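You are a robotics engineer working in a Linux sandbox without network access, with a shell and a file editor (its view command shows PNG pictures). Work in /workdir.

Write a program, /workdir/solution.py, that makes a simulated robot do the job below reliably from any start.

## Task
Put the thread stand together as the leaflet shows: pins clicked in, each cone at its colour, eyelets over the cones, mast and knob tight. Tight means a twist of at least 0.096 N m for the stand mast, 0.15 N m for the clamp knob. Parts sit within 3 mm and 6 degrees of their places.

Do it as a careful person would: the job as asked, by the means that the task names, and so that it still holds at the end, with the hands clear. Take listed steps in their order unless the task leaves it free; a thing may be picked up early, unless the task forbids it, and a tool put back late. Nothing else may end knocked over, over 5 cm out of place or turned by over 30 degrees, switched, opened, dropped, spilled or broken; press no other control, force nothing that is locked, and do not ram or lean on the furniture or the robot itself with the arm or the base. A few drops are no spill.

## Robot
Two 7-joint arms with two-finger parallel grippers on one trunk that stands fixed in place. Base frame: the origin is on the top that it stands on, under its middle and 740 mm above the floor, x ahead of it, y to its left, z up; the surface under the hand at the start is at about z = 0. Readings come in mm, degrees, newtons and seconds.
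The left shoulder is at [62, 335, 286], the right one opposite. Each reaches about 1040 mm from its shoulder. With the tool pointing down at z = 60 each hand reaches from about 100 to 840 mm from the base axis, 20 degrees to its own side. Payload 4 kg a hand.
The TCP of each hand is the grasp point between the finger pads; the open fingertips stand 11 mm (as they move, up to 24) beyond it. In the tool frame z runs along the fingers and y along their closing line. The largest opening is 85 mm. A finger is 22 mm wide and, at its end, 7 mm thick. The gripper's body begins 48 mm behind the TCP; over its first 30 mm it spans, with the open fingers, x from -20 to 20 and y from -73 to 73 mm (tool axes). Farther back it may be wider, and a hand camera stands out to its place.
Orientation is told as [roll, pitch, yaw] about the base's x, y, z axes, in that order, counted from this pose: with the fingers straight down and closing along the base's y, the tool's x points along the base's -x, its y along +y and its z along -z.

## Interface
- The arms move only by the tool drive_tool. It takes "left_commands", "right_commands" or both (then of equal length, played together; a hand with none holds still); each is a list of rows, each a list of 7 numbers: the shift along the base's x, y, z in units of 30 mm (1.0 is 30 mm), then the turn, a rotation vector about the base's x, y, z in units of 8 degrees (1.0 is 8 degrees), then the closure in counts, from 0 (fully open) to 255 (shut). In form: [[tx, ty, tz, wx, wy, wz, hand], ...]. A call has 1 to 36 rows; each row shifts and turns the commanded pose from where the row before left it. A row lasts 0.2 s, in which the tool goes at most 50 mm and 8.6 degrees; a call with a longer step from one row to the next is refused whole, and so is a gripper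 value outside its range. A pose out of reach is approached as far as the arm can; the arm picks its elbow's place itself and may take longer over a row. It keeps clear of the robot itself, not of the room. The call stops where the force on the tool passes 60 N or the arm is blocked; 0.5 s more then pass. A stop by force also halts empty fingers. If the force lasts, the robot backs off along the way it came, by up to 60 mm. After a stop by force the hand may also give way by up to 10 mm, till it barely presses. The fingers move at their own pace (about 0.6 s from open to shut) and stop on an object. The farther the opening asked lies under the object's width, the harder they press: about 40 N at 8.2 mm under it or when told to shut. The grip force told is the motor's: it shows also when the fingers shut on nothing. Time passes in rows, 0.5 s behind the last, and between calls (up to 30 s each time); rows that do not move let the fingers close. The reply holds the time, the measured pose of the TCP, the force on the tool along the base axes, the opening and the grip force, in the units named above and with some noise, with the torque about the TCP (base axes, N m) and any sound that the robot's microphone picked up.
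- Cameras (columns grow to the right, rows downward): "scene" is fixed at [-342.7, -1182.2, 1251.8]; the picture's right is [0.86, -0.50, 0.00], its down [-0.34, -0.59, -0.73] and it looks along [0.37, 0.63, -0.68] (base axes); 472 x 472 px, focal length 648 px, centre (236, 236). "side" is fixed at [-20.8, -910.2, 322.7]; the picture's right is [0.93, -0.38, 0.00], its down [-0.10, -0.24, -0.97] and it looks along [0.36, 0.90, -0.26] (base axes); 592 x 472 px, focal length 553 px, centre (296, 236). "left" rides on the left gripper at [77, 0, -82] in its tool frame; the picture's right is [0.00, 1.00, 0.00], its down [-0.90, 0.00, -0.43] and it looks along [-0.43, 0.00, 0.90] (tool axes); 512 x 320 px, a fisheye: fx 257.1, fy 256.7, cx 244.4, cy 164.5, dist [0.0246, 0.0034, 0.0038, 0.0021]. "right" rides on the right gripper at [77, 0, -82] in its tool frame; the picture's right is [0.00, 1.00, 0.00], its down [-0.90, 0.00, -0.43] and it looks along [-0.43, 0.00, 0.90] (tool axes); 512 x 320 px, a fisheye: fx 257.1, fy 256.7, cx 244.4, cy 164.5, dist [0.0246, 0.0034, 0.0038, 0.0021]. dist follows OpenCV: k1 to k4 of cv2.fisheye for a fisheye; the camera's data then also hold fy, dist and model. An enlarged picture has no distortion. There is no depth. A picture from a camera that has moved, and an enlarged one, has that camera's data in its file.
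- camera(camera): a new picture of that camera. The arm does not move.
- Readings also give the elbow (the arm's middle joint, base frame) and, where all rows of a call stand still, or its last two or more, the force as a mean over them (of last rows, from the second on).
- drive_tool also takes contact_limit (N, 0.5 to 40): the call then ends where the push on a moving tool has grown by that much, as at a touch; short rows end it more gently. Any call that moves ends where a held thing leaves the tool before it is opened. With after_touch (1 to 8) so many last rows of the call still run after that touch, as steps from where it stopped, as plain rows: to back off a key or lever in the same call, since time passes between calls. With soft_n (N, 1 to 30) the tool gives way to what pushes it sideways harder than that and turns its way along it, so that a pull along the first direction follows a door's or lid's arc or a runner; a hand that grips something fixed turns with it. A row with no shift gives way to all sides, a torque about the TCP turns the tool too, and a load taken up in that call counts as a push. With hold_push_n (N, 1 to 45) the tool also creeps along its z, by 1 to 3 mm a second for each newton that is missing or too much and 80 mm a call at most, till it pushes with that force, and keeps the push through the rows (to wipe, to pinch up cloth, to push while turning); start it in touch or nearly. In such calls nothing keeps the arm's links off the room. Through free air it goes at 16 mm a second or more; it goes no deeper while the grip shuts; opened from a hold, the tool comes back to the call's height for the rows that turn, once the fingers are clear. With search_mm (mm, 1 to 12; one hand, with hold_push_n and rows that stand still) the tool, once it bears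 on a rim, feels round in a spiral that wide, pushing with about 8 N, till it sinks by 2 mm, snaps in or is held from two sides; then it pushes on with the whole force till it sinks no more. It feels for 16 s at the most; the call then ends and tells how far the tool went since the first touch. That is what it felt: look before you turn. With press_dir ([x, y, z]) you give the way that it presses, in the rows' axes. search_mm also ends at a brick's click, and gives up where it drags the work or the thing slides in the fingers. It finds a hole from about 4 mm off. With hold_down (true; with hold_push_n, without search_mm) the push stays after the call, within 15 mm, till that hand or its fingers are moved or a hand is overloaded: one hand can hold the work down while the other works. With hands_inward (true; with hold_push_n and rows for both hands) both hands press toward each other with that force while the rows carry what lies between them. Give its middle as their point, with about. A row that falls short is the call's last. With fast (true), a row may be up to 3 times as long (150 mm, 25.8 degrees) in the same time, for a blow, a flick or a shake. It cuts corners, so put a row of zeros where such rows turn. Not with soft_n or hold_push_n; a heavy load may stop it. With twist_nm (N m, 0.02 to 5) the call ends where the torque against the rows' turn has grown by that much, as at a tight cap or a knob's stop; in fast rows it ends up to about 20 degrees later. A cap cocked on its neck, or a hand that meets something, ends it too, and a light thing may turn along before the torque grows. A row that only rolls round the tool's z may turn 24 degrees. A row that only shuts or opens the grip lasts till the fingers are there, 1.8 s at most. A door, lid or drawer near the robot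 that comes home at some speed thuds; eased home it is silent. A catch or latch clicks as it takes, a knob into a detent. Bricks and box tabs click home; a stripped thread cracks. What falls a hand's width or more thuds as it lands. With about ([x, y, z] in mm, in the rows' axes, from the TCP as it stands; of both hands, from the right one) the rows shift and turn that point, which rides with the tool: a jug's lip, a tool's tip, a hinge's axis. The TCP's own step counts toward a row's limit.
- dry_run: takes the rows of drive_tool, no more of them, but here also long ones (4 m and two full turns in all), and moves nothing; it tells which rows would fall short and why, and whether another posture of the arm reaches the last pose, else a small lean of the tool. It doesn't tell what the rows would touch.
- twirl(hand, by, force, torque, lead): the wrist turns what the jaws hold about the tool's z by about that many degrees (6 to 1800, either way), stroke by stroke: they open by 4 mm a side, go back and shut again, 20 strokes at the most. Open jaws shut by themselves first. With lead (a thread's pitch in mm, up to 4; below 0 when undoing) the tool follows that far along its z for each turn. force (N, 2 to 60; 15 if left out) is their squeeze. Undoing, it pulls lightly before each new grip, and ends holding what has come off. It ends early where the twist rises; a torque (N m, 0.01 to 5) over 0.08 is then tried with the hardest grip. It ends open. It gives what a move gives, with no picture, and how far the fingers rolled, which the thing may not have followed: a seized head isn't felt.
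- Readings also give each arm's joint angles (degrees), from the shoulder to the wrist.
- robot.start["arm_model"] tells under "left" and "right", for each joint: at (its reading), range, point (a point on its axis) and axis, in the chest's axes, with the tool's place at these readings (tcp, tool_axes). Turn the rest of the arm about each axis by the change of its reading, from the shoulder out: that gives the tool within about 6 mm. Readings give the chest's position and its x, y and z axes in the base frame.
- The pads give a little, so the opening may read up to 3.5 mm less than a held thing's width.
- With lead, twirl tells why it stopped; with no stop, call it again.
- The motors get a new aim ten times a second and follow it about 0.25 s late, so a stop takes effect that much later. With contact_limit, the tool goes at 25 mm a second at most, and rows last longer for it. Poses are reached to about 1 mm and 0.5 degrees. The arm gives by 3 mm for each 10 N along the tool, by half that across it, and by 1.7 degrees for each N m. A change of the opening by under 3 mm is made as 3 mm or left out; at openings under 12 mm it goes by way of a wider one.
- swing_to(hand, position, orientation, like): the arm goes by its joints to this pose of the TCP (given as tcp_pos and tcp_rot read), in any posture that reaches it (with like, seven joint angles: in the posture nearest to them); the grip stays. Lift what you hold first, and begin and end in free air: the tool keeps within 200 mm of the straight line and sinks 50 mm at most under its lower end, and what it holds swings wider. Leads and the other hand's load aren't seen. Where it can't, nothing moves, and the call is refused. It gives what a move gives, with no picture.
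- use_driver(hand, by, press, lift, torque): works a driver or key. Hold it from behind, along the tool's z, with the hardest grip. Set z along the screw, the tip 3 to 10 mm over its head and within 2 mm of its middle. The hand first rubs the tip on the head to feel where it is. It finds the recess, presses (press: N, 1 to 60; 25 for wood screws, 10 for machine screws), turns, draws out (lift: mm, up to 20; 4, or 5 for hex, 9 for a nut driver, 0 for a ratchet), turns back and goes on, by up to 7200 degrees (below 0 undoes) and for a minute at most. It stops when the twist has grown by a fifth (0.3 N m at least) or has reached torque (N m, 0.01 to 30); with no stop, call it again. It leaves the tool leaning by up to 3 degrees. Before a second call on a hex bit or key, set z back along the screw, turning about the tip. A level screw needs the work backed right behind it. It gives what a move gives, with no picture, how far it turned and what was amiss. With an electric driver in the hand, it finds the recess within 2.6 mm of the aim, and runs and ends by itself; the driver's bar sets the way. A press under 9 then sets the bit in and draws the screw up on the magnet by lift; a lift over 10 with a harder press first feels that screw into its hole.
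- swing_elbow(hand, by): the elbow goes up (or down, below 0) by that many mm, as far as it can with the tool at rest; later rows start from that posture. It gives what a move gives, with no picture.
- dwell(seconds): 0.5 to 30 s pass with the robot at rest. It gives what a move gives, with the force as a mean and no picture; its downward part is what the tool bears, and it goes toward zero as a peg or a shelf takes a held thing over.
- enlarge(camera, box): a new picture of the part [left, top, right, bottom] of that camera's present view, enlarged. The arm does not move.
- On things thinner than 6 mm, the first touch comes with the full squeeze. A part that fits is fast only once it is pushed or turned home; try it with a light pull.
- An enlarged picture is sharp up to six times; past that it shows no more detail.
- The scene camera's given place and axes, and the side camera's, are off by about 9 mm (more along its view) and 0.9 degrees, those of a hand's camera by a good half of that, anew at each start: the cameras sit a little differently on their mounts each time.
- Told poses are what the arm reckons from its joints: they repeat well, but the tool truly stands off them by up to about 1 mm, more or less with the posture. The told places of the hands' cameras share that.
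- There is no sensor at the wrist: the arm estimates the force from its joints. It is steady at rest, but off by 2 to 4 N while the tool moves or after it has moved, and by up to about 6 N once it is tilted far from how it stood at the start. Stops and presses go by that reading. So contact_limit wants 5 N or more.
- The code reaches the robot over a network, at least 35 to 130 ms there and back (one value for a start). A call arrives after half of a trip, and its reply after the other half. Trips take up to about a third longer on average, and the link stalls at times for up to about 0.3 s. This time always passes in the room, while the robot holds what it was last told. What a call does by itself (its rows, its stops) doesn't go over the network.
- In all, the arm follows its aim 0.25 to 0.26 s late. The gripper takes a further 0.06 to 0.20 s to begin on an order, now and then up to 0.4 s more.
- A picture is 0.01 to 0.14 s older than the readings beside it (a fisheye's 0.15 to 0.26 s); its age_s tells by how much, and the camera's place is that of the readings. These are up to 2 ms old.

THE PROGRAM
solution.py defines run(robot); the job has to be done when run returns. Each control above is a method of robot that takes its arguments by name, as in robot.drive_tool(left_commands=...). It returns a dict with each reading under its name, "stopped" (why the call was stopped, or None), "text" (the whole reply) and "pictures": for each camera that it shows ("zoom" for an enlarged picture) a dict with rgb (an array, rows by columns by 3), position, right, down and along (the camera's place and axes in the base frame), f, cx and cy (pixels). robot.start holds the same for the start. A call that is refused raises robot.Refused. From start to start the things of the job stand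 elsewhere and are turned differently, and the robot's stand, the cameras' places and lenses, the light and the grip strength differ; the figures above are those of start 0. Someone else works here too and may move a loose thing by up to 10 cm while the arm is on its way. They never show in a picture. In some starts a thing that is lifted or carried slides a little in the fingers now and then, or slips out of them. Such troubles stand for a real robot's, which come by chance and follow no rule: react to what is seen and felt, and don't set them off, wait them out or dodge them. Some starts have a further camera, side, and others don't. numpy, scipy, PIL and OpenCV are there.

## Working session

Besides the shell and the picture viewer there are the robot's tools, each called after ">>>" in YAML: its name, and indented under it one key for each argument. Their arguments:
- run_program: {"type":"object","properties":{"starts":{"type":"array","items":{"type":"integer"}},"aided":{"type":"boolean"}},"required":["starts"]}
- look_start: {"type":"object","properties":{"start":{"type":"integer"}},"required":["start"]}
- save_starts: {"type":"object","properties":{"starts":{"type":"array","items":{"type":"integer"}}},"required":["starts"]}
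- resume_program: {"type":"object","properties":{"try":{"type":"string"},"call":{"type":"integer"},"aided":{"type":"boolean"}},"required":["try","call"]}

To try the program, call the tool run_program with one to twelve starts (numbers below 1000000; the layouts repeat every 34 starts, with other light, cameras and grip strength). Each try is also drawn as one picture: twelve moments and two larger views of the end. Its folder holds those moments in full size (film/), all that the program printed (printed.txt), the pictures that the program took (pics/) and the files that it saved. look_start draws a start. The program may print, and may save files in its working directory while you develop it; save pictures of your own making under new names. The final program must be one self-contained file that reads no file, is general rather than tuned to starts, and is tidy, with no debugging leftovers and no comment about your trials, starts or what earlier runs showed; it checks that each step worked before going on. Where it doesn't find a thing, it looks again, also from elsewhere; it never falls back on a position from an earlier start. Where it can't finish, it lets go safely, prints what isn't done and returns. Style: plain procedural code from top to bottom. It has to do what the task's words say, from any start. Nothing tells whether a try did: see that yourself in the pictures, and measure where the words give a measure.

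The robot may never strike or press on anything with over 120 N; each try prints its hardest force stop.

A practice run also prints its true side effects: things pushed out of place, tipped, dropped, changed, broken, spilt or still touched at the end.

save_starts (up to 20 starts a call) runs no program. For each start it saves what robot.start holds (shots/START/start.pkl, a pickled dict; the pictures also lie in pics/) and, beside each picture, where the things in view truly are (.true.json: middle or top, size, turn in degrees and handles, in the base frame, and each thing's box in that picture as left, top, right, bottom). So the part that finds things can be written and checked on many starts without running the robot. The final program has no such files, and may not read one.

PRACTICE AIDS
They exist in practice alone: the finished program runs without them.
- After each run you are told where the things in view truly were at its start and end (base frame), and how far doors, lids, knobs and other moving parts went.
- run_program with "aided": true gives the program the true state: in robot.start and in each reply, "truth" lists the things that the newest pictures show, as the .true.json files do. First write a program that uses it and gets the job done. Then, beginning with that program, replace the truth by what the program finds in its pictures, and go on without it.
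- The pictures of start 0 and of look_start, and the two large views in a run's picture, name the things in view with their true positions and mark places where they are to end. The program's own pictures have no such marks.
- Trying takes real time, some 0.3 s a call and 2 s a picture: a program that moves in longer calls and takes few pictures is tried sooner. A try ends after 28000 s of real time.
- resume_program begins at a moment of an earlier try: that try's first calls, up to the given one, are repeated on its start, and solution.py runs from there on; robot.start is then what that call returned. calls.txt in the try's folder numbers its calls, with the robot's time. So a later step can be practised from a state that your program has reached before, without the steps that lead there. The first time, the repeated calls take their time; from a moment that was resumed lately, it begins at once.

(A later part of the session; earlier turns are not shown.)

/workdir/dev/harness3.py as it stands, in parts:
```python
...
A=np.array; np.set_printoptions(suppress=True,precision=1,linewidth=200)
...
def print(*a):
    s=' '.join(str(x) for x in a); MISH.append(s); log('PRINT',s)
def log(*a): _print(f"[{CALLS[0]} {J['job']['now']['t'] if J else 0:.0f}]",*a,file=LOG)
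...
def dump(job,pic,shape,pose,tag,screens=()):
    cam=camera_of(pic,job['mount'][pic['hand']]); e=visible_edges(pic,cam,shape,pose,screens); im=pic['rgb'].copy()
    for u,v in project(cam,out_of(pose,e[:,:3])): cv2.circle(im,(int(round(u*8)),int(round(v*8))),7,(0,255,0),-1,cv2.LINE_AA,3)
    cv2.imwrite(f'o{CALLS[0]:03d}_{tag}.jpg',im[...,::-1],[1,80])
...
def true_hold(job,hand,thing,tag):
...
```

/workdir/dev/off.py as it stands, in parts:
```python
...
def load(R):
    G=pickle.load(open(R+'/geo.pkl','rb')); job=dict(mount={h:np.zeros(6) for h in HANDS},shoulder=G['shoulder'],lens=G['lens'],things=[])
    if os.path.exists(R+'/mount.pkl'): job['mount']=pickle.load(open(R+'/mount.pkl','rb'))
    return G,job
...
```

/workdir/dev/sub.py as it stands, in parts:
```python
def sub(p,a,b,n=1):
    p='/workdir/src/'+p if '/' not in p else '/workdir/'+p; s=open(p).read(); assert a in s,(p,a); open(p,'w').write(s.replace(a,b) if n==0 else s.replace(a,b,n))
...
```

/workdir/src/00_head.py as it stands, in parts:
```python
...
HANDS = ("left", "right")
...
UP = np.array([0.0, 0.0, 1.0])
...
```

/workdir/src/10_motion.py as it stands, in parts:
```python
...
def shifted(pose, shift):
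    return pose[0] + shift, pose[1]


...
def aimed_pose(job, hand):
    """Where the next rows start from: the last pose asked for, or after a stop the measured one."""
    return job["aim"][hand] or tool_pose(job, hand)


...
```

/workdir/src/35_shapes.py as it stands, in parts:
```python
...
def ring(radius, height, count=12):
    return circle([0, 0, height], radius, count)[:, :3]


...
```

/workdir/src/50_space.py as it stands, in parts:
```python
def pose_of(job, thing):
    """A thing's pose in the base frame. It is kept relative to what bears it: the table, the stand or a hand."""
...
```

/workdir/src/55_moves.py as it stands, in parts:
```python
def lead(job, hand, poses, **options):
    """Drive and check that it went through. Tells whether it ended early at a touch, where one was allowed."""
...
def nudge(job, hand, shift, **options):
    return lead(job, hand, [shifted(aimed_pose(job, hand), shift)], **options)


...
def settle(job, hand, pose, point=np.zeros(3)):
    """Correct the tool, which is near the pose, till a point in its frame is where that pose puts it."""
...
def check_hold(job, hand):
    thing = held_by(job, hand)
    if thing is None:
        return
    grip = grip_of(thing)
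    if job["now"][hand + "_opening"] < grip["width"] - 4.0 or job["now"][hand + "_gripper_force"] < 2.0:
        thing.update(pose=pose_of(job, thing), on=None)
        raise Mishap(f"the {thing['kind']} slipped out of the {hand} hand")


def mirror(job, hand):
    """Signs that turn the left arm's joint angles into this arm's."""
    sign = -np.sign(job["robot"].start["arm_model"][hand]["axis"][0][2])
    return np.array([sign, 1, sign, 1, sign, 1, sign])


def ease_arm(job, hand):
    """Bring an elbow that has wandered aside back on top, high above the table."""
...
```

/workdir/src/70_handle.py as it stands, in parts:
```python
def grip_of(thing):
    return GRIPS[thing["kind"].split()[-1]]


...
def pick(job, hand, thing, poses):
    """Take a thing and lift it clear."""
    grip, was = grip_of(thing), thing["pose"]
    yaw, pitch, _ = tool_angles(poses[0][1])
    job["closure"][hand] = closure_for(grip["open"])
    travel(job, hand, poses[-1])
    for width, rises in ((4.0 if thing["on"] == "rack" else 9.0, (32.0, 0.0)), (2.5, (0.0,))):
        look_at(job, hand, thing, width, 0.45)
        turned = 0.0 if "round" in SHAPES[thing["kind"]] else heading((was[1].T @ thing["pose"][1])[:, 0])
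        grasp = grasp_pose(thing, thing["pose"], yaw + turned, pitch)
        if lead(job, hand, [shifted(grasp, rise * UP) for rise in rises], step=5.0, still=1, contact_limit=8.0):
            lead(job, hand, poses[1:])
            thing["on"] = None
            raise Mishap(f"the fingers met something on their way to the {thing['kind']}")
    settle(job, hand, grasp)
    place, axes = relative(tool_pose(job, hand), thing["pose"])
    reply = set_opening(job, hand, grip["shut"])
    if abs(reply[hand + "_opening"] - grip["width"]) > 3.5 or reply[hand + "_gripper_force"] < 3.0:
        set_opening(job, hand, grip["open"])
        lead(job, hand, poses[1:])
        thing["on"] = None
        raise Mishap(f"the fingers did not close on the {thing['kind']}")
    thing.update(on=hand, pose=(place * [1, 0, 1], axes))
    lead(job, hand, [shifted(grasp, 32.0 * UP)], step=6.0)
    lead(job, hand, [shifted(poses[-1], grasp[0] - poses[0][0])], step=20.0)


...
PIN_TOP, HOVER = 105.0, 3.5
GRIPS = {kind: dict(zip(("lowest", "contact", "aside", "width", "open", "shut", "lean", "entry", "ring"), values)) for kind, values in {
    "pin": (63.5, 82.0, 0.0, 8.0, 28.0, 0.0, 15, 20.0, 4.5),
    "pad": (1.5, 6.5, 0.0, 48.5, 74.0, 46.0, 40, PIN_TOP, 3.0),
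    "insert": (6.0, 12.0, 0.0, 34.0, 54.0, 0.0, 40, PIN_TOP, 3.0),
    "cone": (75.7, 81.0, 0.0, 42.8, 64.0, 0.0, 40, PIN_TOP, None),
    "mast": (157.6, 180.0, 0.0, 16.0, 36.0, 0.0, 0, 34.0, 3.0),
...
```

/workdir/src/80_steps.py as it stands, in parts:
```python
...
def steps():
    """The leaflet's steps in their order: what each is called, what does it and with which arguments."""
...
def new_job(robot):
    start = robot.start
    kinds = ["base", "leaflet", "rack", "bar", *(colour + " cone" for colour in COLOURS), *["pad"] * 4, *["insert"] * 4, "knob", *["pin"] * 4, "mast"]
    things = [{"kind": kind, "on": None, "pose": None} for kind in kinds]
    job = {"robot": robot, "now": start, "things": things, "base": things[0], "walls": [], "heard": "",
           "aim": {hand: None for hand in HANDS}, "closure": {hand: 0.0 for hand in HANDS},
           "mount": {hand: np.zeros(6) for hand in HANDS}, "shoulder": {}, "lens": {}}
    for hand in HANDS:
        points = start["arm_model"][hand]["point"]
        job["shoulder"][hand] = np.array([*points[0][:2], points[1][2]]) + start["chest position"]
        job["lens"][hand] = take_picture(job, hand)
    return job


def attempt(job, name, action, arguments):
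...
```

```bash
cd /workdir && cat src/40_calibrate.py src/45_table.py src/50_space.py dev/harness3.py
```

```text
def fit_mount(job, hand, pictures, base):
    """Correct how the hand's camera sits, so that all its pictures agree on one base.

    Gives that base and the mean miss of its outline in pixels."""
    shape, sights = SHAPES["base"], []
    for picture in pictures:
        pose, share = refine_pose(job, [picture], shape, base, TURNING_ON_TABLE)
        if share < 0.8:
            along = np.r_[picture["along"], 0, 0, 0]
            for width, count in ((24.0, 13), (6.0, 9)):
                shifts, turns = np.linspace(-width, width, count), np.linspace(-width, width, 5) / 6.0
                pose = search_pose(job, [picture], shape, base if width > 6 else pose, np.vstack([TURNING_ON_TABLE, along]),
                                   [shifts, shifts, turns, 6.0 * turns])
        pose, share = refine_pose(job, [picture], shape, pose, np.eye(6), reach=4.0)
        camera = camera_of(picture, job["mount"][hand])
        points = visible_edges(picture, camera, shape, pose, ())[::4, :3]
        if share > 0.5:
            sights.append((picture, points, project(camera, out_of(pose, points))))
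    if not sights:
        return base, np.inf

    def misses(values):
        pose = nudged(base, values[6:] @ TURNING_ON_TABLE)
        found = [project(camera_of(picture, values[:6]), out_of(pose, points)) - pixels for picture, points, pixels in sights]
        return np.concatenate([np.vstack(found).ravel(), values[:6] / [3.0, 3.0, 6.0, 0.3, 0.3, 0.3]])

    fit = least_squares(misses, np.r_[job["mount"][hand], 0, 0, 0], loss="soft_l1")
    job["mount"][hand] = fit.x[:6]
    return nudged(base, fit.x[6:] @ TURNING_ON_TABLE), np.abs(fit.fun[:-6]).mean() * len(pictures) / len(sights)


def ramp(values, start, end):
    return np.clip((values - start) / (end - start), 0.0, 1.0)


def tints(picture):
    """Per pixel, compared with the wooden top: how much redder, bluer and brighter it is, as logarithms."""
    logs = np.log(cv2.GaussianBlur(picture["rgb"].astype(np.float32), (0, 0), 0.8) + 6.0)
    redder, bluer, brighter = logs[..., 0] - logs[..., 1], logs[..., 2] - logs[..., 1], logs[..., 1]
    wood = np.abs(redder - bluer - np.percentile(redder - bluer, 90)) < 0.15
    redder, bluer, brighter = (v - np.median(v[wood]) for v in (redder, bluer, brighter))
    wood = ((np.abs(redder) < 0.08) & (np.abs(bluer) < 0.08) & (brighter > -0.9)).astype(np.float32)
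    total, weight = (cv2.GaussianBlur(cv2.resize(v, None, fx=0.125, fy=0.125, interpolation=cv2.INTER_AREA), (0, 0), 4.0)
                     for v in (wood * brighter, wood))
    return redder, bluer, brighter - cv2.resize(total / (weight + 1e-4), wood.shape[::-1])


def materials(picture):
    """For each kind of surface, how much each pixel looks like it."""
    redder, bluer, brighter = tints(picture)
    maps = {"red": ramp(redder, 0.3, 0.55), "green": ramp(-redder, 0.25, 0.4) * ramp(bluer, 0.25, 0.1),
            "yellow": ramp(-bluer, 0.2, 0.35) * ramp(redder, -0.25, -0.1), "blue": ramp(bluer, 0.45, 0.6)}
    maps["coloured"] = np.max(list(maps.values()), axis=0)
    maps["grey"] = np.maximum(ramp(bluer - redder, 0.1, 0.28), ramp(brighter, -0.8, -1.2)) * (1.0 - maps["coloured"])
    maps["white"] = maps["grey"] * ramp(brighter, -0.35, -0.1)
    maps["dark"] = maps["grey"] * ramp(brighter, -0.15, -0.35)
    maps["wood"] = 1.0 - np.maximum(maps["grey"], maps["coloured"])
    maps["rack"] = maps["wood"] * ramp(redder - bluer - 0.3 * brighter, 0.05, 0.16)
    return maps


def table_view(job, pictures, low, high):
    """What the pictures show of a stretch of the table, ready to be laid onto a grid at any height."""
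    x, y = np.meshgrid(np.arange(low[0], high[0], CELL), np.arange(low[1], high[1], CELL), indexing="ij")
    sights = []
    for picture in pictures:
        camera = camera_of(picture, job["mount"][picture["hand"]])
        fingers = np.vstack([box_points(*box, 2.5) for box in gripper_boxes(picture["opening"])])
        clear = np.ones(picture["rgb"].shape[:2], np.float32)
        for u, v in np.unique((project(camera, out_of(picture["tool"], fingers)) / 4).astype(int), axis=0).tolist():
            cv2.circle(clear, (4 * u + 2, 4 * v + 2), 9, 0.0, -1)
        clear[[0, -1]] = clear[:, [0, -1]] = 0.0
        sights.append({"camera": camera, "clear": clear, "maps": materials(picture), "pixels": {}})
    return {"pictures": pictures, "grid": np.stack([x, y, 0.0 * x], axis=-1), "sights": sights, "layers": {}}


def layer(view, material, height):
    """Over the grid: how far the pictures agree on the material at that height. One sight of wood shows it is empty."""
    if (material, height) not in view["layers"]:
        seen = []
        for sight in view["sights"]:
            if height not in sight["pixels"]:
                sight["pixels"][height] = project(sight["camera"], view["grid"] + height * UP).astype(np.float32)
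            maps = [sight["maps"][material], sight["maps"]["wood"], np.ones_like(sight["clear"])]
            seen.append(sample(np.dstack(maps) * sight["clear"][..., None], sight["pixels"][height]))
        like, wood, count = np.sum(seen, axis=0).transpose(2, 0, 1)
        if material == "wood":
            share = np.max(seen, axis=0)[..., 1]
        else:
            share = like / (0.7 * like + (0.7 if material == "rack" else 2.0) * np.abs(wood - like * (material == "rack"))
                            + 0.3 * count + 0.2)
        view["layers"][material, height] = share
    return view["layers"][material, height]


def match(view, shape, yaw):
    """Over the grid: how well the shape's patches of material are met with the shape standing there."""
    rows, columns = view["grid"].shape[:2]
    score = np.ones((rows, columns), np.float32)
    for material, points in shape["patches"]:
        total = np.zeros_like(score)
        for x, y, z in points @ turn([0, 0, yaw]).T:
            i, j = round(x / CELL), round(y / CELL)
            if abs(i) < rows and abs(j) < columns:
                shifted = layer(view, material, round(z))[max(i, 0):rows + min(i, 0), max(j, 0):columns + min(j, 0)]
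                total[max(-i, 0):rows - max(i, 0), max(-j, 0):columns - max(j, 0)] += shifted
        score *= 0.05 + total / len(points)
    return score ** (1.0 / len(shape["patches"]))


def likely_places(view, shape, taken, count):
    """The poses at which the shape's patches are best met, away from the points already taken, with their scores."""
    grid = view["grid"]
    free = np.ones(grid.shape[:2], np.uint8)
    for i, j in np.unique(np.round((taken[taken[:, 2] < 60, :2] - grid[0, 0, :2]) / CELL).astype(int), axis=0).tolist():
        cv2.circle(free, (j, i), 3, 0, -1)
    yaws = [0.0] if "round" in shape else np.arange(-180.0, 180.0, 3.0)
    scores = np.array([match(view, shape, yaw) for yaw in yaws])
    best, places = scores.max(axis=0), []
    for _ in range(count):
        i, j = np.unravel_index((best * free).argmax(), best.shape)
        places.append(((grid[i, j], turn([0, 0, yaws[scores[:, i, j].argmax()]])), float(best[i, j])))
        cv2.circle(free, (int(j), int(i)), 6, 0, -1)
    return [(pose, score) for pose, score in places if score > 0.7 * places[0][1]]


def fit_on_table(job, pictures, shape, pose, width, screens=()):
    """Seek the shape's edges within a width round a pose and fit them. Gives the pose and the share of edges met."""
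    freedoms = ON_TABLE if "round" in shape else TURNING_ON_TABLE
    shifts = np.linspace(-width, width, 21 if "round" in shape else 13)
    pose = search_pose(job, pictures, shape, pose, freedoms, [shifts, shifts, shifts[::2] / 3.0][:len(freedoms)], screens)
    return refine_pose(job, pictures, shape, pose, freedoms, screens, 0.3 + width / 5.0)


def spot(job, view, kind, taken):
    """Where a thing of this kind stands, and how sure that is (0 to 1)."""
    found = []
    for pose, score in likely_places(view, SHAPES[kind], taken, 4):
        pose, share = fit_on_table(job, view["pictures"], SHAPES[kind], pose, 15.0 if "cone" in kind else 9.0)
        found.append((pose, score * share))
    return max(found, key=lambda entry: entry[1])


CELL = 4.0


def pose_of(job, thing):
    """A thing's pose in the base frame. It is kept relative to what bears it: the table, the stand or a hand."""
    if thing["on"] in HANDS:
        return joined(tool_pose(job, thing["on"]), thing["pose"])
    if thing["on"] == "stand":
        return joined(job["base"]["pose"], thing["pose"])
    return thing["pose"]


def held_by(job, hand):
    return next((thing for thing in job["things"] if thing["on"] == hand), None)


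def other(hand):
    return HANDS[hand == "left"]


def tube(start, end, radius):
    """Points on the skin of a rod."""
    axis = line(start, end, 20.0)
    across = np.linalg.svd(axis[:1, 3:])[2][1:]
    return (axis[:, None, :3] + ring(radius, 0, 4 + int(radius / 4))[:, :2] @ across).reshape(-1, 3)


def trunk_points(job):
    """The robot's own post and the columns of its arms."""
    parts = [tube([0, 0, 0], [0, 0, 75], 52), box_points([-105, -35, 75], [85, 35, 110], 12), tube([15, 0, 110], [-215, 0, 900], 26)]
    return np.vstack(parts + [tube(shoulder * [1, 1, 0], shoulder + 50 * UP, 48) for shoulder in job["shoulder"].values()])


def arm_points(job, hand, pose, elbow):
    wrist = pose[0] - WRIST * pose[1][:, 2]
    corners = np.vstack([box_points(block[:3], block[3:6], 25) for block in hand_blocks(85.0)])
    return np.vstack([out_of(pose, corners), tube(pose[0] - 75 * pose[1][:, 2], wrist, 44),
                      tube(wrist, elbow, 46), tube(elbow, job["shoulder"][hand], 48)])


def obstacles(job, without=(), arm=None):
    """Points of all that stands about, but for some things, and with an arm where it is now."""
    parts = [out_of(pose_of(job, thing), SHAPES[thing["kind"]]["solid"]) for thing in job["things"]
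             if thing["on"] in ("table", "rack", "stand") and not any(thing is left_out for left_out in without)]
    if arm:
        parts.append(arm_points(job, arm, tool_pose(job, arm), np.array(job["now"][arm + "_elbow"])))
    return np.vstack(parts + [trunk_points(job)])


def hand_blocks(opening):
    """The hand in the tool's frame, one block a row: low corner, high corner and a radius added round the z axis."""
    behind = [[-54, -16, -118, -30, 16, -82, 0], [0, 0, -140, 0, 0, -75, 38], [40, -14, -116, 101, 14, -80, 0],
              [0, -46, -163, 81, 46, -139, 0], [0, 0, -355, 0, 0, -139, 45]]
    return np.vstack([np.pad(gripper_boxes(opening).reshape(-1, 6), [(0, 0), (0, 1)]), behind])


def gap_to_blocks(blocks, points):
    """The least distance from the points to the blocks, up to 60 mm."""
    low, high = (blocks[:, :3] - blocks[:, 6:]).min(axis=0), (blocks[:, 3:6] + blocks[:, 6:]).max(axis=0)
    points = points[((points > low - 60.0) & (points < high + 60.0)).all(axis=1)][:, None]
    beyond = np.maximum(np.maximum(blocks[:, :3] - points, points - blocks[:, 3:6]), 0.0)
    aside = np.maximum(np.hypot(beyond[..., 0], beyond[..., 1]) - blocks[:, 6], 0.0)
    return float(np.hypot(aside, beyond[..., 2]).min(initial=60.0))


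def clearance(job, pose, opening, points, load=None, floor=0.0):
    """How far the hand and its load keep from the points, the walls and (but for the fingertips) the floor under them."""
    blocks = hand_blocks(opening)
    gap = gap_to_blocks(blocks, into(pose, points))
    if load:
        gap = min(gap, gap_to_blocks(SHAPES[load["kind"]]["blocks"], into(joined(pose, load["pose"]), points)))
    for normal, level in [(-UP, -floor), *job["walls"]]:
        way = normal @ pose[1]
        far = np.maximum(blocks[2:, :3] * way, blocks[2:, 3:6] * way).sum(axis=1) + blocks[2:, 6] * math.hypot(*way[:2])
        gap = min(gap, level - normal @ pose[0] - far.max())
    return gap


def posture(job, hand, pose):
    """The arm with its elbow on top: its joint angles, the elbow's place, and the slack (mm) to the limits of its reach."""
    shoulder = job["shoulder"][hand]
    span = pose[0] - WRIST * pose[1][:, 2] - shoulder
    reach, radius, bearing = np.linalg.norm(span), math.hypot(*span[:2]), heading(span)
    lift, fold = np.degrees(np.arccos(np.clip([(UPPER_ARM ** 2 + reach ** 2 - FOREARM ** 2) / (2 * UPPER_ARM * reach),
                                               (reach ** 2 - UPPER_ARM ** 2 - FOREARM ** 2) / (2 * UPPER_ARM * FOREARM)], -1, 1)))
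    lean = heading([span[2], radius]) - lift
    hand_axes = (turn([0, 0, bearing]) @ turn([0, lean + fold, 0])).T @ pose[1]
    swivel = (heading(hand_axes[:, 2] + [1e-3, 0, 0]) + 90.0) % 180.0 - 90.0
    hand_axes = turn([0, 0, -swivel]) @ hand_axes
    bend = heading(hand_axes[[2, 0], 2])
    roll = wrap(heading((turn([0, -bend, 0]) @ hand_axes)[:, 0]) + 180.0)
    slack = min(reach - 252.0, 715.0 - reach, radius - 150.0, 3 * min(110.0 - abs(bend), 145.0 - abs(roll), 150.0 - abs(bearing)))
    elbow = shoulder + UPPER_ARM * (turn([0, 0, bearing]) @ turn([0, lean, 0]))[:, 2]
    return np.array([-bearing, lean, 0.0, fold, swivel, bend, roll]), elbow, slack


def polar(job, hand, pose):
    """A tool pose as the arm's column sees it: the wrist's bearing, radius and height, then twist, pitch and roll."""
    wrist = pose[0] - WRIST * pose[1][:, 2]
    away = wrist - job["shoulder"][hand]
    yaw, pitch, roll = tool_angles(pose[1])
    return np.array([heading(away), math.hypot(*away[:2]), wrist[2], wrap(yaw - heading(away) - 180.0), pitch, roll])


def from_polar(job, hand, bearing, radius, height, twist=0.0, pitch=0.0, roll=0.0):
    axes = tool_axes(bearing + 180.0 + twist, pitch, roll)
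    x, y = job["shoulder"][hand][:2] + radius * turn([0, 0, bearing])[:2, 0]
    return np.array([x, y, height]) + WRIST * axes[:, 2], axes


def arcs(job, hand, stops):
    """Poses a row apart through some polar stops: round the arm's column and never through the wrist's end stop."""
    poses = []
    for a, b in zip(stops, stops[1:]):
        span = np.abs(b - a)
        shift = np.linalg.norm([span[0] * (max(a[1], b[1]) + 100.0) / 57.3, span[1], span[2]]) + 2.0 * span[4]
        count = math.ceil(max(shift / 38.0, (abs(b[0] + b[3] - a[0] - a[3]) + span[4] + span[5]) / 7.8) - 1e-3)
        poses += [from_polar(job, hand, *(a + (b - a) * k / count)) for k in range(1, count + 1)]
    return poses


def route(job, hand, goal):
    """The lowest way to the goal that keeps clear of everything."""
    start, load = aimed_pose(job, hand), held_by(job, hand)
    points, opening = obstacles(job, arm=other(hand)), job["now"][hand + "_opening"]
    a, b = polar(job, hand, start), polar(job, hand, goal)
    wanted = min(32.0, *(clearance(job, pose, opening, points, load) for pose in (start, goal))) - 2.0
    tightest = min(0.0, posture(job, hand, start)[2], posture(job, hand, goal)[2]) - 4.0
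    best = (min(wanted, 6.0) - 0.1, None)
    for height in [None, *np.arange(min(a[2], b[2]), 900.0, 35.0)]:
        for radius in [None] if height is None else [None, 330.0, 470.0]:
            stops = [a, b]
            if height is not None:
                widest = np.interp(height, [300.0, 500.0, 600.0, 700.0, 800.0, 900.0], [710.0, 660.0, 570.0, 470.0, 340.0, 160.0])
                tops = [np.r_[stop[0], min(stop[1], widest), height, stop[3:]] for stop in (a, b)]
                middles = [np.r_[top[0], min(radius, widest), top[2:]] for top in tops] if radius else []
                stops = [a, tops[0], *middles, tops[1], b]
            poses, gap = arcs(job, hand, stops) or [goal], 60.0
            for pose in poses:
                gap = min(gap, clearance(job, pose, opening, points, load) if posture(job, hand, pose)[2] > tightest else -99.0)
                if gap <= best[0]:
                    break
            if gap >= wanted:
                return poses
            best = max(best, (gap, poses), key=lambda entry: entry[0])
    if best[1] is None:
        raise Mishap(f"the {hand} hand has no clear way")
    return best[1]


def strain(job, hand, poses, opening, points, floor=0.0, limit=np.inf):
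    """A cost for working at these poses: low where the arm is at ease and the hand has room, endless where it cannot."""
    postures = [posture(job, hand, pose) for pose in poses]
    if min(slack for _, _, slack in postures) < 0.0:
        return np.inf
    cost = max((joints[6] / 45.0) ** 2 + (joints[4] / 20.0) ** 2 + ((joints[3] - 95.0) / 30.0) ** 4 for joints, _, _ in postures)
    gap = 25.0
    for pose in poses:
        if cost + (25.0 - gap) ** 2 / 6.0 >= limit or gap < 3.0:
            break
        gap = min(gap, clearance(job, pose, opening, points, floor=floor))
    return cost + (25.0 - gap) ** 2 / 6.0 if gap >= 3.0 else np.inf


def easiest(job, hand, options, opening, points, floor=0.0):
    """Of some lists of poses, the one with the least strain, and that strain."""
    best = (None, np.inf)
    for poses in sorted(options, key=lambda poses: abs(polar(job, hand, poses[0])[3])):
        cost = strain(job, hand, poses, opening, points, floor, best[1])
        best = (poses, cost) if cost < best[1] else best
    return best


import sys,pickle,time,traceback
A=np.array; np.set_printoptions(suppress=True,precision=1,linewidth=200)
_run=run; J={}; N=[0]; CALLS=[0]; MISH=[]; _print=print
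def print(*a):
    s=' '.join(str(x) for x in a); MISH.append(s); log('PRINT',s)
def log(*a): _print(f"[{CALLS[0]} {J['job']['now']['t'] if J else 0:.0f}]",*a,file=LOG)
def st(job,h):
    r=job['now']; return f"{h[0]} {A(r[h+'_tcp_pos'])} {A(r[h+'_tcp_rot'])} F{A(r[h+'_force'])} op {r[h+'_opening']}/{r[h+'_gripper_force']} q{[int(x) for x in r[h+'_joint angles']]}"
_call=call
def call(job,control,**k):
    J['job']=job; r=_call(job,control,**k); CALLS[0]+=1
    extra=[l for l in r['text'].split('\n') if l.startswith(('heard','stopped','the ','fingers','strokes')) or 'reach' in l or 'short' in l]
    h=k.get('hand') or ('left' if 'left_commands' in k else 'right')
    if control not in('camera','enlarge') and (extra or 'contact_limit' in k or control!='drive_tool'): log('  ',control[:5],st(job,h),[e[:95] for e in extra])
    if r.get('truth'): J['truth']=r['truth']
    return r
def dump(job,pic,shape,pose,tag,screens=()):
    cam=camera_of(pic,job['mount'][pic['hand']]); e=visible_edges(pic,cam,shape,pose,screens); im=pic['rgb'].copy()
    for u,v in project(cam,out_of(pose,e[:,:3])): cv2.circle(im,(int(round(u*8)),int(round(v*8))),7,(0,255,0),-1,cv2.LINE_AA,3)
    cv2.imwrite(f'o{CALLS[0]:03d}_{tag}.jpg',im[...,::-1],[1,80])
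def kind_of(shape): return next((k for k,s in SHAPES.items() if s is shape),'ring').split()[-1]
def slim(p): return {k:v for k,v in p.items() if k!='slopes'}
_fit=fit_on_table
def fit_on_table(job,pictures,shape,pose,width,screens=()):
    p2,s=_fit(job,pictures,shape,pose,width,screens)
    if len(pictures)==1:
        log('fit',kind_of(shape),p2[0],f'{heading(p2[1][:,0]):.1f} d',p2[0]-pose[0],f'share {s:.2f}'); dump(job,pictures[0],shape,p2,kind_of(shape),screens)
    return p2,s
_spot=spot
def spot(job,view,kind,taken):
    p,s=_spot(job,view,kind,taken); log('spot',kind,p[0][:2],f'{heading(p[1][:,0]):.1f} {s:.2f}'); return p,s
_view=table_view
def table_view(job,pictures,low,high):
    pickle.dump(dict(P=[slim(p) for p in pictures],mount=job['mount'],low=low,high=high,things=job['things'],shoulder=job['shoulder']),open(f'view{CALLS[0]:03d}.pkl','wb')); return _view(job,pictures,low,high)
_mount=fit_mount
def fit_mount(job,hand,pictures,base):
    r=_mount(job,hand,pictures,base); log('mount',hand,len(pictures),job['mount'][hand],r[0][0],f'{r[1]:.2f}'); return r
TN={'pad':'felt pad','insert':'cone insert','bar':'guide bar','cone':'thread cone','pin':'spool pin','mast':'mast','knob':'knob'}
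def true_hold(job,hand,thing,tag):
    if 'truth' not in job['robot'].start: return
    pic=take_picture(job,hand,out_of(pose_of(job,thing),SHAPES[thing['kind']]['solid']),10)
    pickle.dump(dict(pic=slim(pic),mount=job['mount'],kind=thing['kind'],grip=thing['pose'],tag=tag),open(f'held{CALLS[0]:03d}.pkl','wb'))
    P=pose_of(job,thing); dump(job,pic,SHAPES[thing['kind']],P,'held')
    c=out_of(P,A([0,-25.75,5]) if thing['kind']=='bar' else A([0,0,SHAPES[thing['kind']]['blocks'][0,5]/2]))
    T=[t for t in J.get('truth',[]) if TN[thing['kind'].split()[-1]] in t['name']]
    if T:
        t=min(T,key=lambda t:np.linalg.norm(t['centre']-c)); log('TRUE',tag,thing['kind'],'off in tool',(t['centre']-c)@tool_pose(job,hand)[1],'tilt',t['tilt'])
_pick=pick
def pick(job,hand,thing,poses):
    log('PICK',thing['kind'],hand,thing['pose'][0],'yaw,pitch',A(tool_angles(poses[0][1])[:2])); _pick(job,hand,thing,poses); log('  picked',st(job,hand),'grip',thing['pose'][0]); true_hold(job,hand,thing,'lifted')
_bring=bring_over
def bring_over(job,hand,thing,seat):
    r=_bring(job,hand,thing,seat); log('  over',r[0][0],'release',r[1][0]); true_hold(job,hand,thing,'over'); return r
_let=let_go
def let_go(job,hand,thing,seat):
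    _let(job,hand,thing,seat)
    if 'truth' in job['robot'].start:
        P=pose_of(job,thing); pic=take_picture(job,hand,out_of(P,SHAPES[thing['kind']]['solid']),15); dump(job,pic,SHAPES[thing['kind']],P,'left',screens_for(job,thing))
        pickle.dump(dict(pic=slim(pic),mount=job['mount'],kind=thing['kind'],pose=P,screens=screens_for(job,thing)),open(f'left{CALLS[0]:03d}.pkl','wb'))
_attempt=attempt
def attempt(job,name,action,arguments):
    log('=====',name); pickle.dump({k:v for k,v in job.items() if k not in('robot','now')},open(f'job{CALLS[0]:03d}.pkl','wb')); return _attempt(job,name,action,arguments)
def run(robot):
    global LOG
    LOG=open('log.txt','w',buffering=1); t0=time.time()
    try: (dev_run if 'dev_run' in globals() else _run)(robot)
    except Exception: log(traceback.format_exc()); MISH.append(traceback.format_exc()[-300:])
    _print('; '.join(MISH)[:900],f'real {time.time()-t0:.0f}')
```

```bash
cd /workdir && sed -n '186,190p' runs/022_start2/calls.txt | cut -c1-200; ls runs/022_start2/*.pkl | head -30; cat dev/L; cat build.sh; for s in 9 35 52; do dev/L 022_start$s | grep -A14 'pad at the red mark$' | cut -c1-170; done
```

```text
186 272.0 s drive_tool
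187 273.8 s drive_tool
188 273.8 s enlarge
189 278.0 s drive_tool
190 278.0 s enlarge
runs/022_start2/held071.pkl
runs/022_start2/held077.pkl
runs/022_start2/held105.pkl
runs/022_start2/held111.pkl
runs/022_start2/held137.pkl
runs/022_start2/held143.pkl
runs/022_start2/held172.pkl
runs/022_start2/held178.pkl
runs/022_start2/held201.pkl
runs/022_start2/held207.pkl
runs/022_start2/held314.pkl
runs/022_start2/held417.pkl
runs/022_start2/held521.pkl
runs/022_start2/held626.pkl
runs/022_start2/job008.pkl
runs/022_start2/job057.pkl
runs/022_start2/job092.pkl
runs/022_start2/job126.pkl
runs/022_start2/job159.pkl
runs/022_start2/job188.pkl
runs/022_start2/left092.pkl
runs/022_start2/left126.pkl
runs/022_start2/left159.pkl
runs/022_start2/left188.pkl
runs/022_start2/view025.pkl
runs/022_start2/view057.pkl
#!/bin/bash
grep -v -E "spot|mount" /workdir/runs/$1/log.txt | sed -E "s/stopped in row ([0-9]+) \([a-z]+ hand\): the force on the tool changed by as much[^'\"]*/touch@\1/; s/ +/ /g; s/\[ /[/g" | cut -c1-${W:-190}
#!/bin/bash
# build.sh [dev extra files...]: without arguments the final program
cd /workdir; cat src/*.py "$@" > solution.py; python3 -m py_compile solution.py && wc -l solution.py
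[185 277] ===== the pad at the red mark
[187 281] swing l [395.3 389. 430.1] [-0.3 0. -169.8] F[-1.7 1.7 1.3] op 85.3/0.0 q[-6, 3, 3, 80, 0, 96, 0] []
[188 284] PICK pad left [225.6 -252.7 0. ] yaw,pitch [105. -0.]
[190 291] fit pad [228.8 -254.7 0. ] 0.0 d [3.2 -2. 0. ] share 0.95
[191 296] drive l [228.4 -253.8 21.5] [0.4 -0.3 104.8] F[-1.2 1.7 1.2] op 74.5/0.0 q[63, 59, -21, 67, 21, 56, -12] []
[192 296] fit pad [228.6 -254.3 0. ] 0.0 d [-0.2 0.4 0. ] share 0.82
[193 297] drive l [228.5 -254. 21.9] [0.4 -0.3 104.8] F[-1.1 1.8 1.2] op 74.5/0.1 q[63, 59, -21, 67, 21, 56, -12] []
[197 303] picked l [228.4 -254.1 124.5] [0.4 -0.2 104.8] F[-1.6 1.2 0.5] op 48.3/9.1 q[62, 52, -24, 63, 19, 68, -10] grip [0.4 -0. 22.7]
[198 303] TRUE lifted pad off in tool [-0.2 -0.8 1.3] tilt 0
[200 307] fit base [273.1 -16.4 0. ] -107.2 d [-0.3 -0.8 0. ] share 0.97
[202 309] fit ring [309.2 98.6 105. ] 0.0 d [0.6 0.4 0. ] share 1.00
[203 310] over [309.3 98.9 131.2] release [309. 98.7 60.7]
[204 310] TRUE over pad off in tool [-0.6 -0.6 1.4] tilt 0
[206 313] drive l [309.6 98.5 128.9] [0.2 -0.4 117.6] F[-0.7 1.3 1.3] op 48.3/10.1 q[24, 22, -23, 120, 13, 40, 6] ['touch@6']
[213 320] drive l [311.4 99.1 129. ] [0.7 -0.2 117.6] F[-1.5 1.7 0.8] op 48.3/9.6 q[23, 22, -23, 119, 12, 40, 7] ['touch@6']
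--
[699 830] PRINT not done: the pad at the red mark
[187 277] ===== the pad at the red mark
[189 283] swing l [379.9 447. 430.6] [0.1 0. -159.9] F[2. -1.9 0.7] op 85.3/0.0 q[-20, 3, 0, 79, 0, 96, 0] []
[190 286] PICK pad left [217. -209.2 0. ] yaw,pitch [105. -0.]
[192 293] fit pad [219.3 -211.2 0. ] 0.0 d [2.4 -2. 0. ] share 0.93
[193 299] drive l [219.7 -211.4 20.6] [0.2 -0.1 104.9] F[1.2 -0.1 -0.5] op 74.5/0.1 q[60, 55, -24, 79, 26, 50, -17] []
[194 299] fit pad [220.8 -210.5 0. ] 0.0 d [1.5 0.6 0. ] share 0.98
[195 300] drive l [220.8 -210.9 20.9] [0.2 0. 104.9] F[1.4 -0.3 -1. ] op 74.5/0.0 q[60, 55, -24, 79, 26, 50, -16] []
[199 306] picked l [221.4 -210.9 124.8] [0.2 0.1 104.9] F[-0.1 -1.3 0.6] op 48.2/7.0 q[58, 47, -27, 75, 22, 62, -13] grip [0.1 -0. 23.2]
[200 306] TRUE lifted pad off in tool [-1.4 1. 1.1] tilt 0
[202 310] fit base [274.9 71.3 0. ] -90.7 d [-1.2 -0.4 0. ] share 1.00
[204 311] fit ring [277.2 190.8 105. ] 0.0 d [1. -0.5 0. ] share 1.00
[205 313] over [277.2 190.9 131.7] release [276.8 191.1 60.2]
[206 313] TRUE over pad off in tool [-1.4 0.5 1.6] tilt 0
[211 318] drive l [277.8 190.4 129.9] [0. -0.2 134.3] F[1.3 -1.2 0.1] op 48.2/7.2 q[11, 12, -24, 133, 9, 35, 2] ['touch@4']
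[214 321] drive l [278.2 191.7 129.8] [0. -0.2 134.3] F[1.5 -1.5 0.6] op 48.2/7.0 q[11, 12, -24, 133, 9, 35, 3] ['touch@5']
--
[532 767] PRINT not done: the pad at the red mark
[225 320] ===== the pad at the red mark
[225 320] PICK pad right [403.8 -309.1 0. ] yaw,pitch [180. -0.]
[227 326] fit pad [403.6 -308.6 0. ] 0.0 d [-0.2 0.5 0. ] share 0.97
[228 331] drive r [404.3 -309. 22. ] [-0.1 0.3 -179.9] F[1.9 -0.3 -0.4] op 73.9/0.0 q[1, 35, -1, 126, 3, 18, -6] []
[229 331] fit pad [403.7 -308.4 0. ] 0.0 d [0.2 0.2 0. ] share 0.98
[230 332] drive r [404.3 -309. 22.1] [-0.1 0.3 -179.9] F[2. -0.3 -0.4] op 73.9/0.0 q[1, 35, -1, 126, 3, 18, -6] []
[237 341] picked r [403.1 -308. 125.4] [-0.1 0.5 -179.9] F[1.6 -0.6 -3.4] op 48.1/6.6 q[0, 20, -3, 121, 1, 38, -5] grip [0.2 0. 22.8]
[238 341] TRUE lifted pad off in tool [0.5 0. 1.1] tilt 0
[240 344] fit base [285. -7.3 0. ] 121.0 d [-0.2 -0.3 0. ] share 0.97
[242 346] fit ring [346.3 -109.8 105. ] 0.0 d [-0.4 0.3 0. ] share 1.00
[243 347] over [346.3 -110.2 131.3] release [346.4 -110.4 60.8]
[244 347] TRUE over pad off in tool [0.5 0.3 1.1] tilt 1
[248 351] drive r [346.1 -110.6 129.2] [0.1 -0.1 -103.9] F[3.1 0.1 -0.1] op 48.5/7.5 q[19, 23, -24, 116, 14, 42, 24] ['touch@6']
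[251 355] drive r [347.5 -109. 128.9] [-0.1 0.6 -103.9] F[2.3 0.3 -1.3] op 48.5/7.2 q[18, 24, -24, 116, 13, 41, 24] ['touch@5']
[258 362] drive r [347.1 -108.6 129.2] [-0.3 0.2 -103.9] F[1.4 1. -1.1] op 48.5/6.8 q[18, 24, -24, 116, 13, 42, 24] ['touch@5']
--
[750 879] PRINT not done: the pad at the red mark
```

```bash
cd /workdir && cat dev/sub.py && python3 - <<'E'
import sys; sys.path.insert(0,'dev')
from sub import *
sub('src/55_moves.py','''def mirror(job, hand):
    """Signs that turn the left arm's joint angles into this arm's."""
    sign = -np.sign(job["robot"].start["arm_model"][hand]["axis"][0][2])
    return np.array([sign, 1, sign, 1, sign, 1, sign])


''','')
sub('src/55_moves.py','mirror(job, hand)','job["mirror"][hand]')
sub('src/60_search.py','mirror(job, hand)','job["mirror"][hand]')
sub('src/80_steps.py','"shoulder": {}, "lens": {}}','"shoulder": {}, "mirror": {}, "lens": {}}')
sub('src/80_steps.py','''        job["lens"][hand] =''','''        job["mirror"][hand] = np.where(np.arange(7) % 2, 1.0, -np.sign(start["arm_model"][hand]["axis"][0][2]))
        job["lens"][hand] =''')
sub('src/55_moves.py','job["now"][hand + "_gripper_force"] < 2.0','job["now"][hand + "_gripper_force"] < 0.7')
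sub('src/70_handle.py','reply[hand + "_gripper_force"] < 3.0','reply[hand + "_gripper_force"] < 0.7')
sub('dev/harness3.py',"pickle.dump({k:v for k,v in job.items() if k not in('robot','now')},","pickle.dump(dict({k:v for k,v in job.items() if k!='robot'},now={k:v for k,v in job['now'].items() if k not in('pictures','truth')},step=name),")
E
cat > dev/res.py <<'E'


def load_job(robot, cands):
    r=robot.dwell(seconds=0.5); best=None
    for tr,c in cands:
        for l in open(f'/workdir/runs/{tr}/log.txt'):
            if l.startswith(f'[{c} ') and '=====' in l:
                job=pickle.load(open(f'/workdir/runs/{tr}/job{c:03d}.pkl','rb'))
                d=abs(float(l.split()[1][:-1])-r['t'])+min(np.linalg.norm(job['aim'][h][0]-r[h+'_tcp_pos']) if job['aim'][h] else 5 for h in HANDS)
                if best is None or d<best[0]: best=(d,job,c,l.split('===== ')[1].strip())
    d,job,c,name=best; job.update(robot=robot,now=r); CALLS[0]=c+1; J['job']=job
    if 'mirror' not in job: job['mirror']={'left':np.ones(7),'right':A([-1,1,-1,1,-1,1,-1.])}
    log('resumed',name,d); return job,[s[0] for s in steps()].index(name)
E
cat > dev/x1.py <<'E'


def dev_run(robot):
    job,k=load_job(robot,[('022_start2',188),('022_start9',185),('022_start35',187),('022_start52',225)])
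    for (name,action,arguments),shut in zip(steps()[k:k+4],(51.5,50.0,52.5,49.0)):
        GRIPS['pad'].update(shut=shut,width=shut+1)
        if not attempt(job,name,action,arguments): return
    for name,action,arguments in steps()[k+4:]:
        if not attempt(job,name,action,arguments): return
def thread_on(job, hand, thing, over, depth):
    for aside in np.vstack([np.zeros(3), ring(1.5, 0, 4)]):
        start = shifted(over, aside)
        lead(job, hand, [start], step=10.0, still=1)
        settle(job, hand, start, thing["pose"][0])
        nudge(job, hand, -(HOVER + depth) * UP, step=1.0, still=1, contact_limit=5.0)
        true_hold(job,hand,thing,'threaded')
        if pose_of(job, thing)[0][2] < grip_of(thing)["entry"] - 3.0:
            return
        nudge(job, hand, (start[0][2] - aimed_pose(job, hand)[0][2]) * UP)
    raise RuntimeError(f"the {thing['kind']} does not go on")
E
python3 -c "
import pickle,numpy as np
s=pickle.load(open('shots/2/start.pkl','rb'))
for h in ('left','right'): print(s['arm_model'][h]['axis'][0])"
./build.sh dev/harness3.py dev/res.py dev/x1.py
```

```text
def sub(p,a,b,n=1):
    p='/workdir/src/'+p if '/' not in p else '/workdir/'+p; s=open(p).read(); assert a in s,(p,a); open(p,'w').write(s.replace(a,b) if n==0 else s.replace(a,b,n))
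def between(p,a,b,new):
    p='/workdir/src/'+p if '/' not in p else '/workdir/'+p; s=open(p).read(); i=s.index(a); j=s.index(b,i) if b else len(s); open(p,'w').write(s[:i]+new+s[j:])
[0.0, 0.0, -1.0]
[0.0, 0.0, 1.0]
1403 solution.py
```

>>> resume_program:
  try: "022_start2"
  call: 188
  aided: true

```text
start 2: the program ran to its end; ended at 1269 s after 492 calls; force stops 0; side effects: none; picture: runs/023_start2/film.png
truly, at the start (base frame, mm): stand base middle [335.0, 80.0, 17.0], turned -90.0 degrees; felt pad middle [290.0, -293.0, 5.0], turned -124.0 degrees; cone insert middle [204.0, 188.0, 22.0], turned -39.0 degrees; thread cone middle [366.0, 535.0, 54.0], turned 103.0 degrees; felt pad middle [625.0, -297.0, 5.0], turned 156.0 degrees; cone insert middle [154.0, 277.0, 22.0], turned 62.0 degrees; thread cone middle [366.0, 306.0, 54.0], turned 84.0 degrees; felt pad middle [354.0, -183.0, 5.0], turned -168.0 degrees; cone insert middle [196.0, 123.0, 22.0], turned -46.0 degrees; thread cone middle [163.0, 434.0, 54.0], turned -14.0 degrees; felt pad middle [285.0, -439.0, 5.0], turned -68.0 degrees; cone insert middle [280.0, 294.0, 22.0], turned 51.0 degrees; thread cone middle [476.0, 302.0, 54.0], turned 166.0 degrees; guide bar middle [470.0, 108.0, 5.0], turned -87.0 degrees; spool pin middle [495.0, -110.0, 56.0], turned 0.0 degrees; spool pin middle [495.0, -155.0, 56.0], turned 0.0 degrees
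truly, at the end (base frame, mm): stand base middle [335.0, 80.0, 17.0], turned -90.0 degrees; felt pad middle [322.0, -40.0, 25.0], turned -108.0 degrees; cone insert middle [321.0, 121.0, 51.0], turned -53.0 degrees; thread cone middle [321.0, 201.0, 83.0], turned 43.0 degrees; felt pad middle [321.0, 200.0, 25.0], turned -144.0 degrees; cone insert middle [321.0, 41.0, 51.0], turned 138.0 degrees; thread cone middle [321.0, 122.0, 83.0], turned 39.0 degrees; felt pad middle [321.0, 120.0, 25.0], turned -138.0 degrees; cone insert middle [321.0, 201.0, 51.0], turned -62.0 degrees; thread cone middle [321.0, 42.0, 83.0], turned -103.0 degrees; felt pad middle [321.0, 41.0, 25.0], turned 23.0 degrees; cone insert middle [321.0, -39.0, 51.0], turned 51.0 degrees; thread cone middle [321.0, -38.0, 83.0], turned 106.0 degrees; guide bar middle [352.0, 78.0, 225.0], turned -87.0 degrees; spool pin middle [321.0, 200.0, 55.0], turned -30.0 degrees; spool pin middle [321.0, 120.0, 55.0], turned -30.0 degrees
the insert at the green mark: the insert is not where it was real 1834
```

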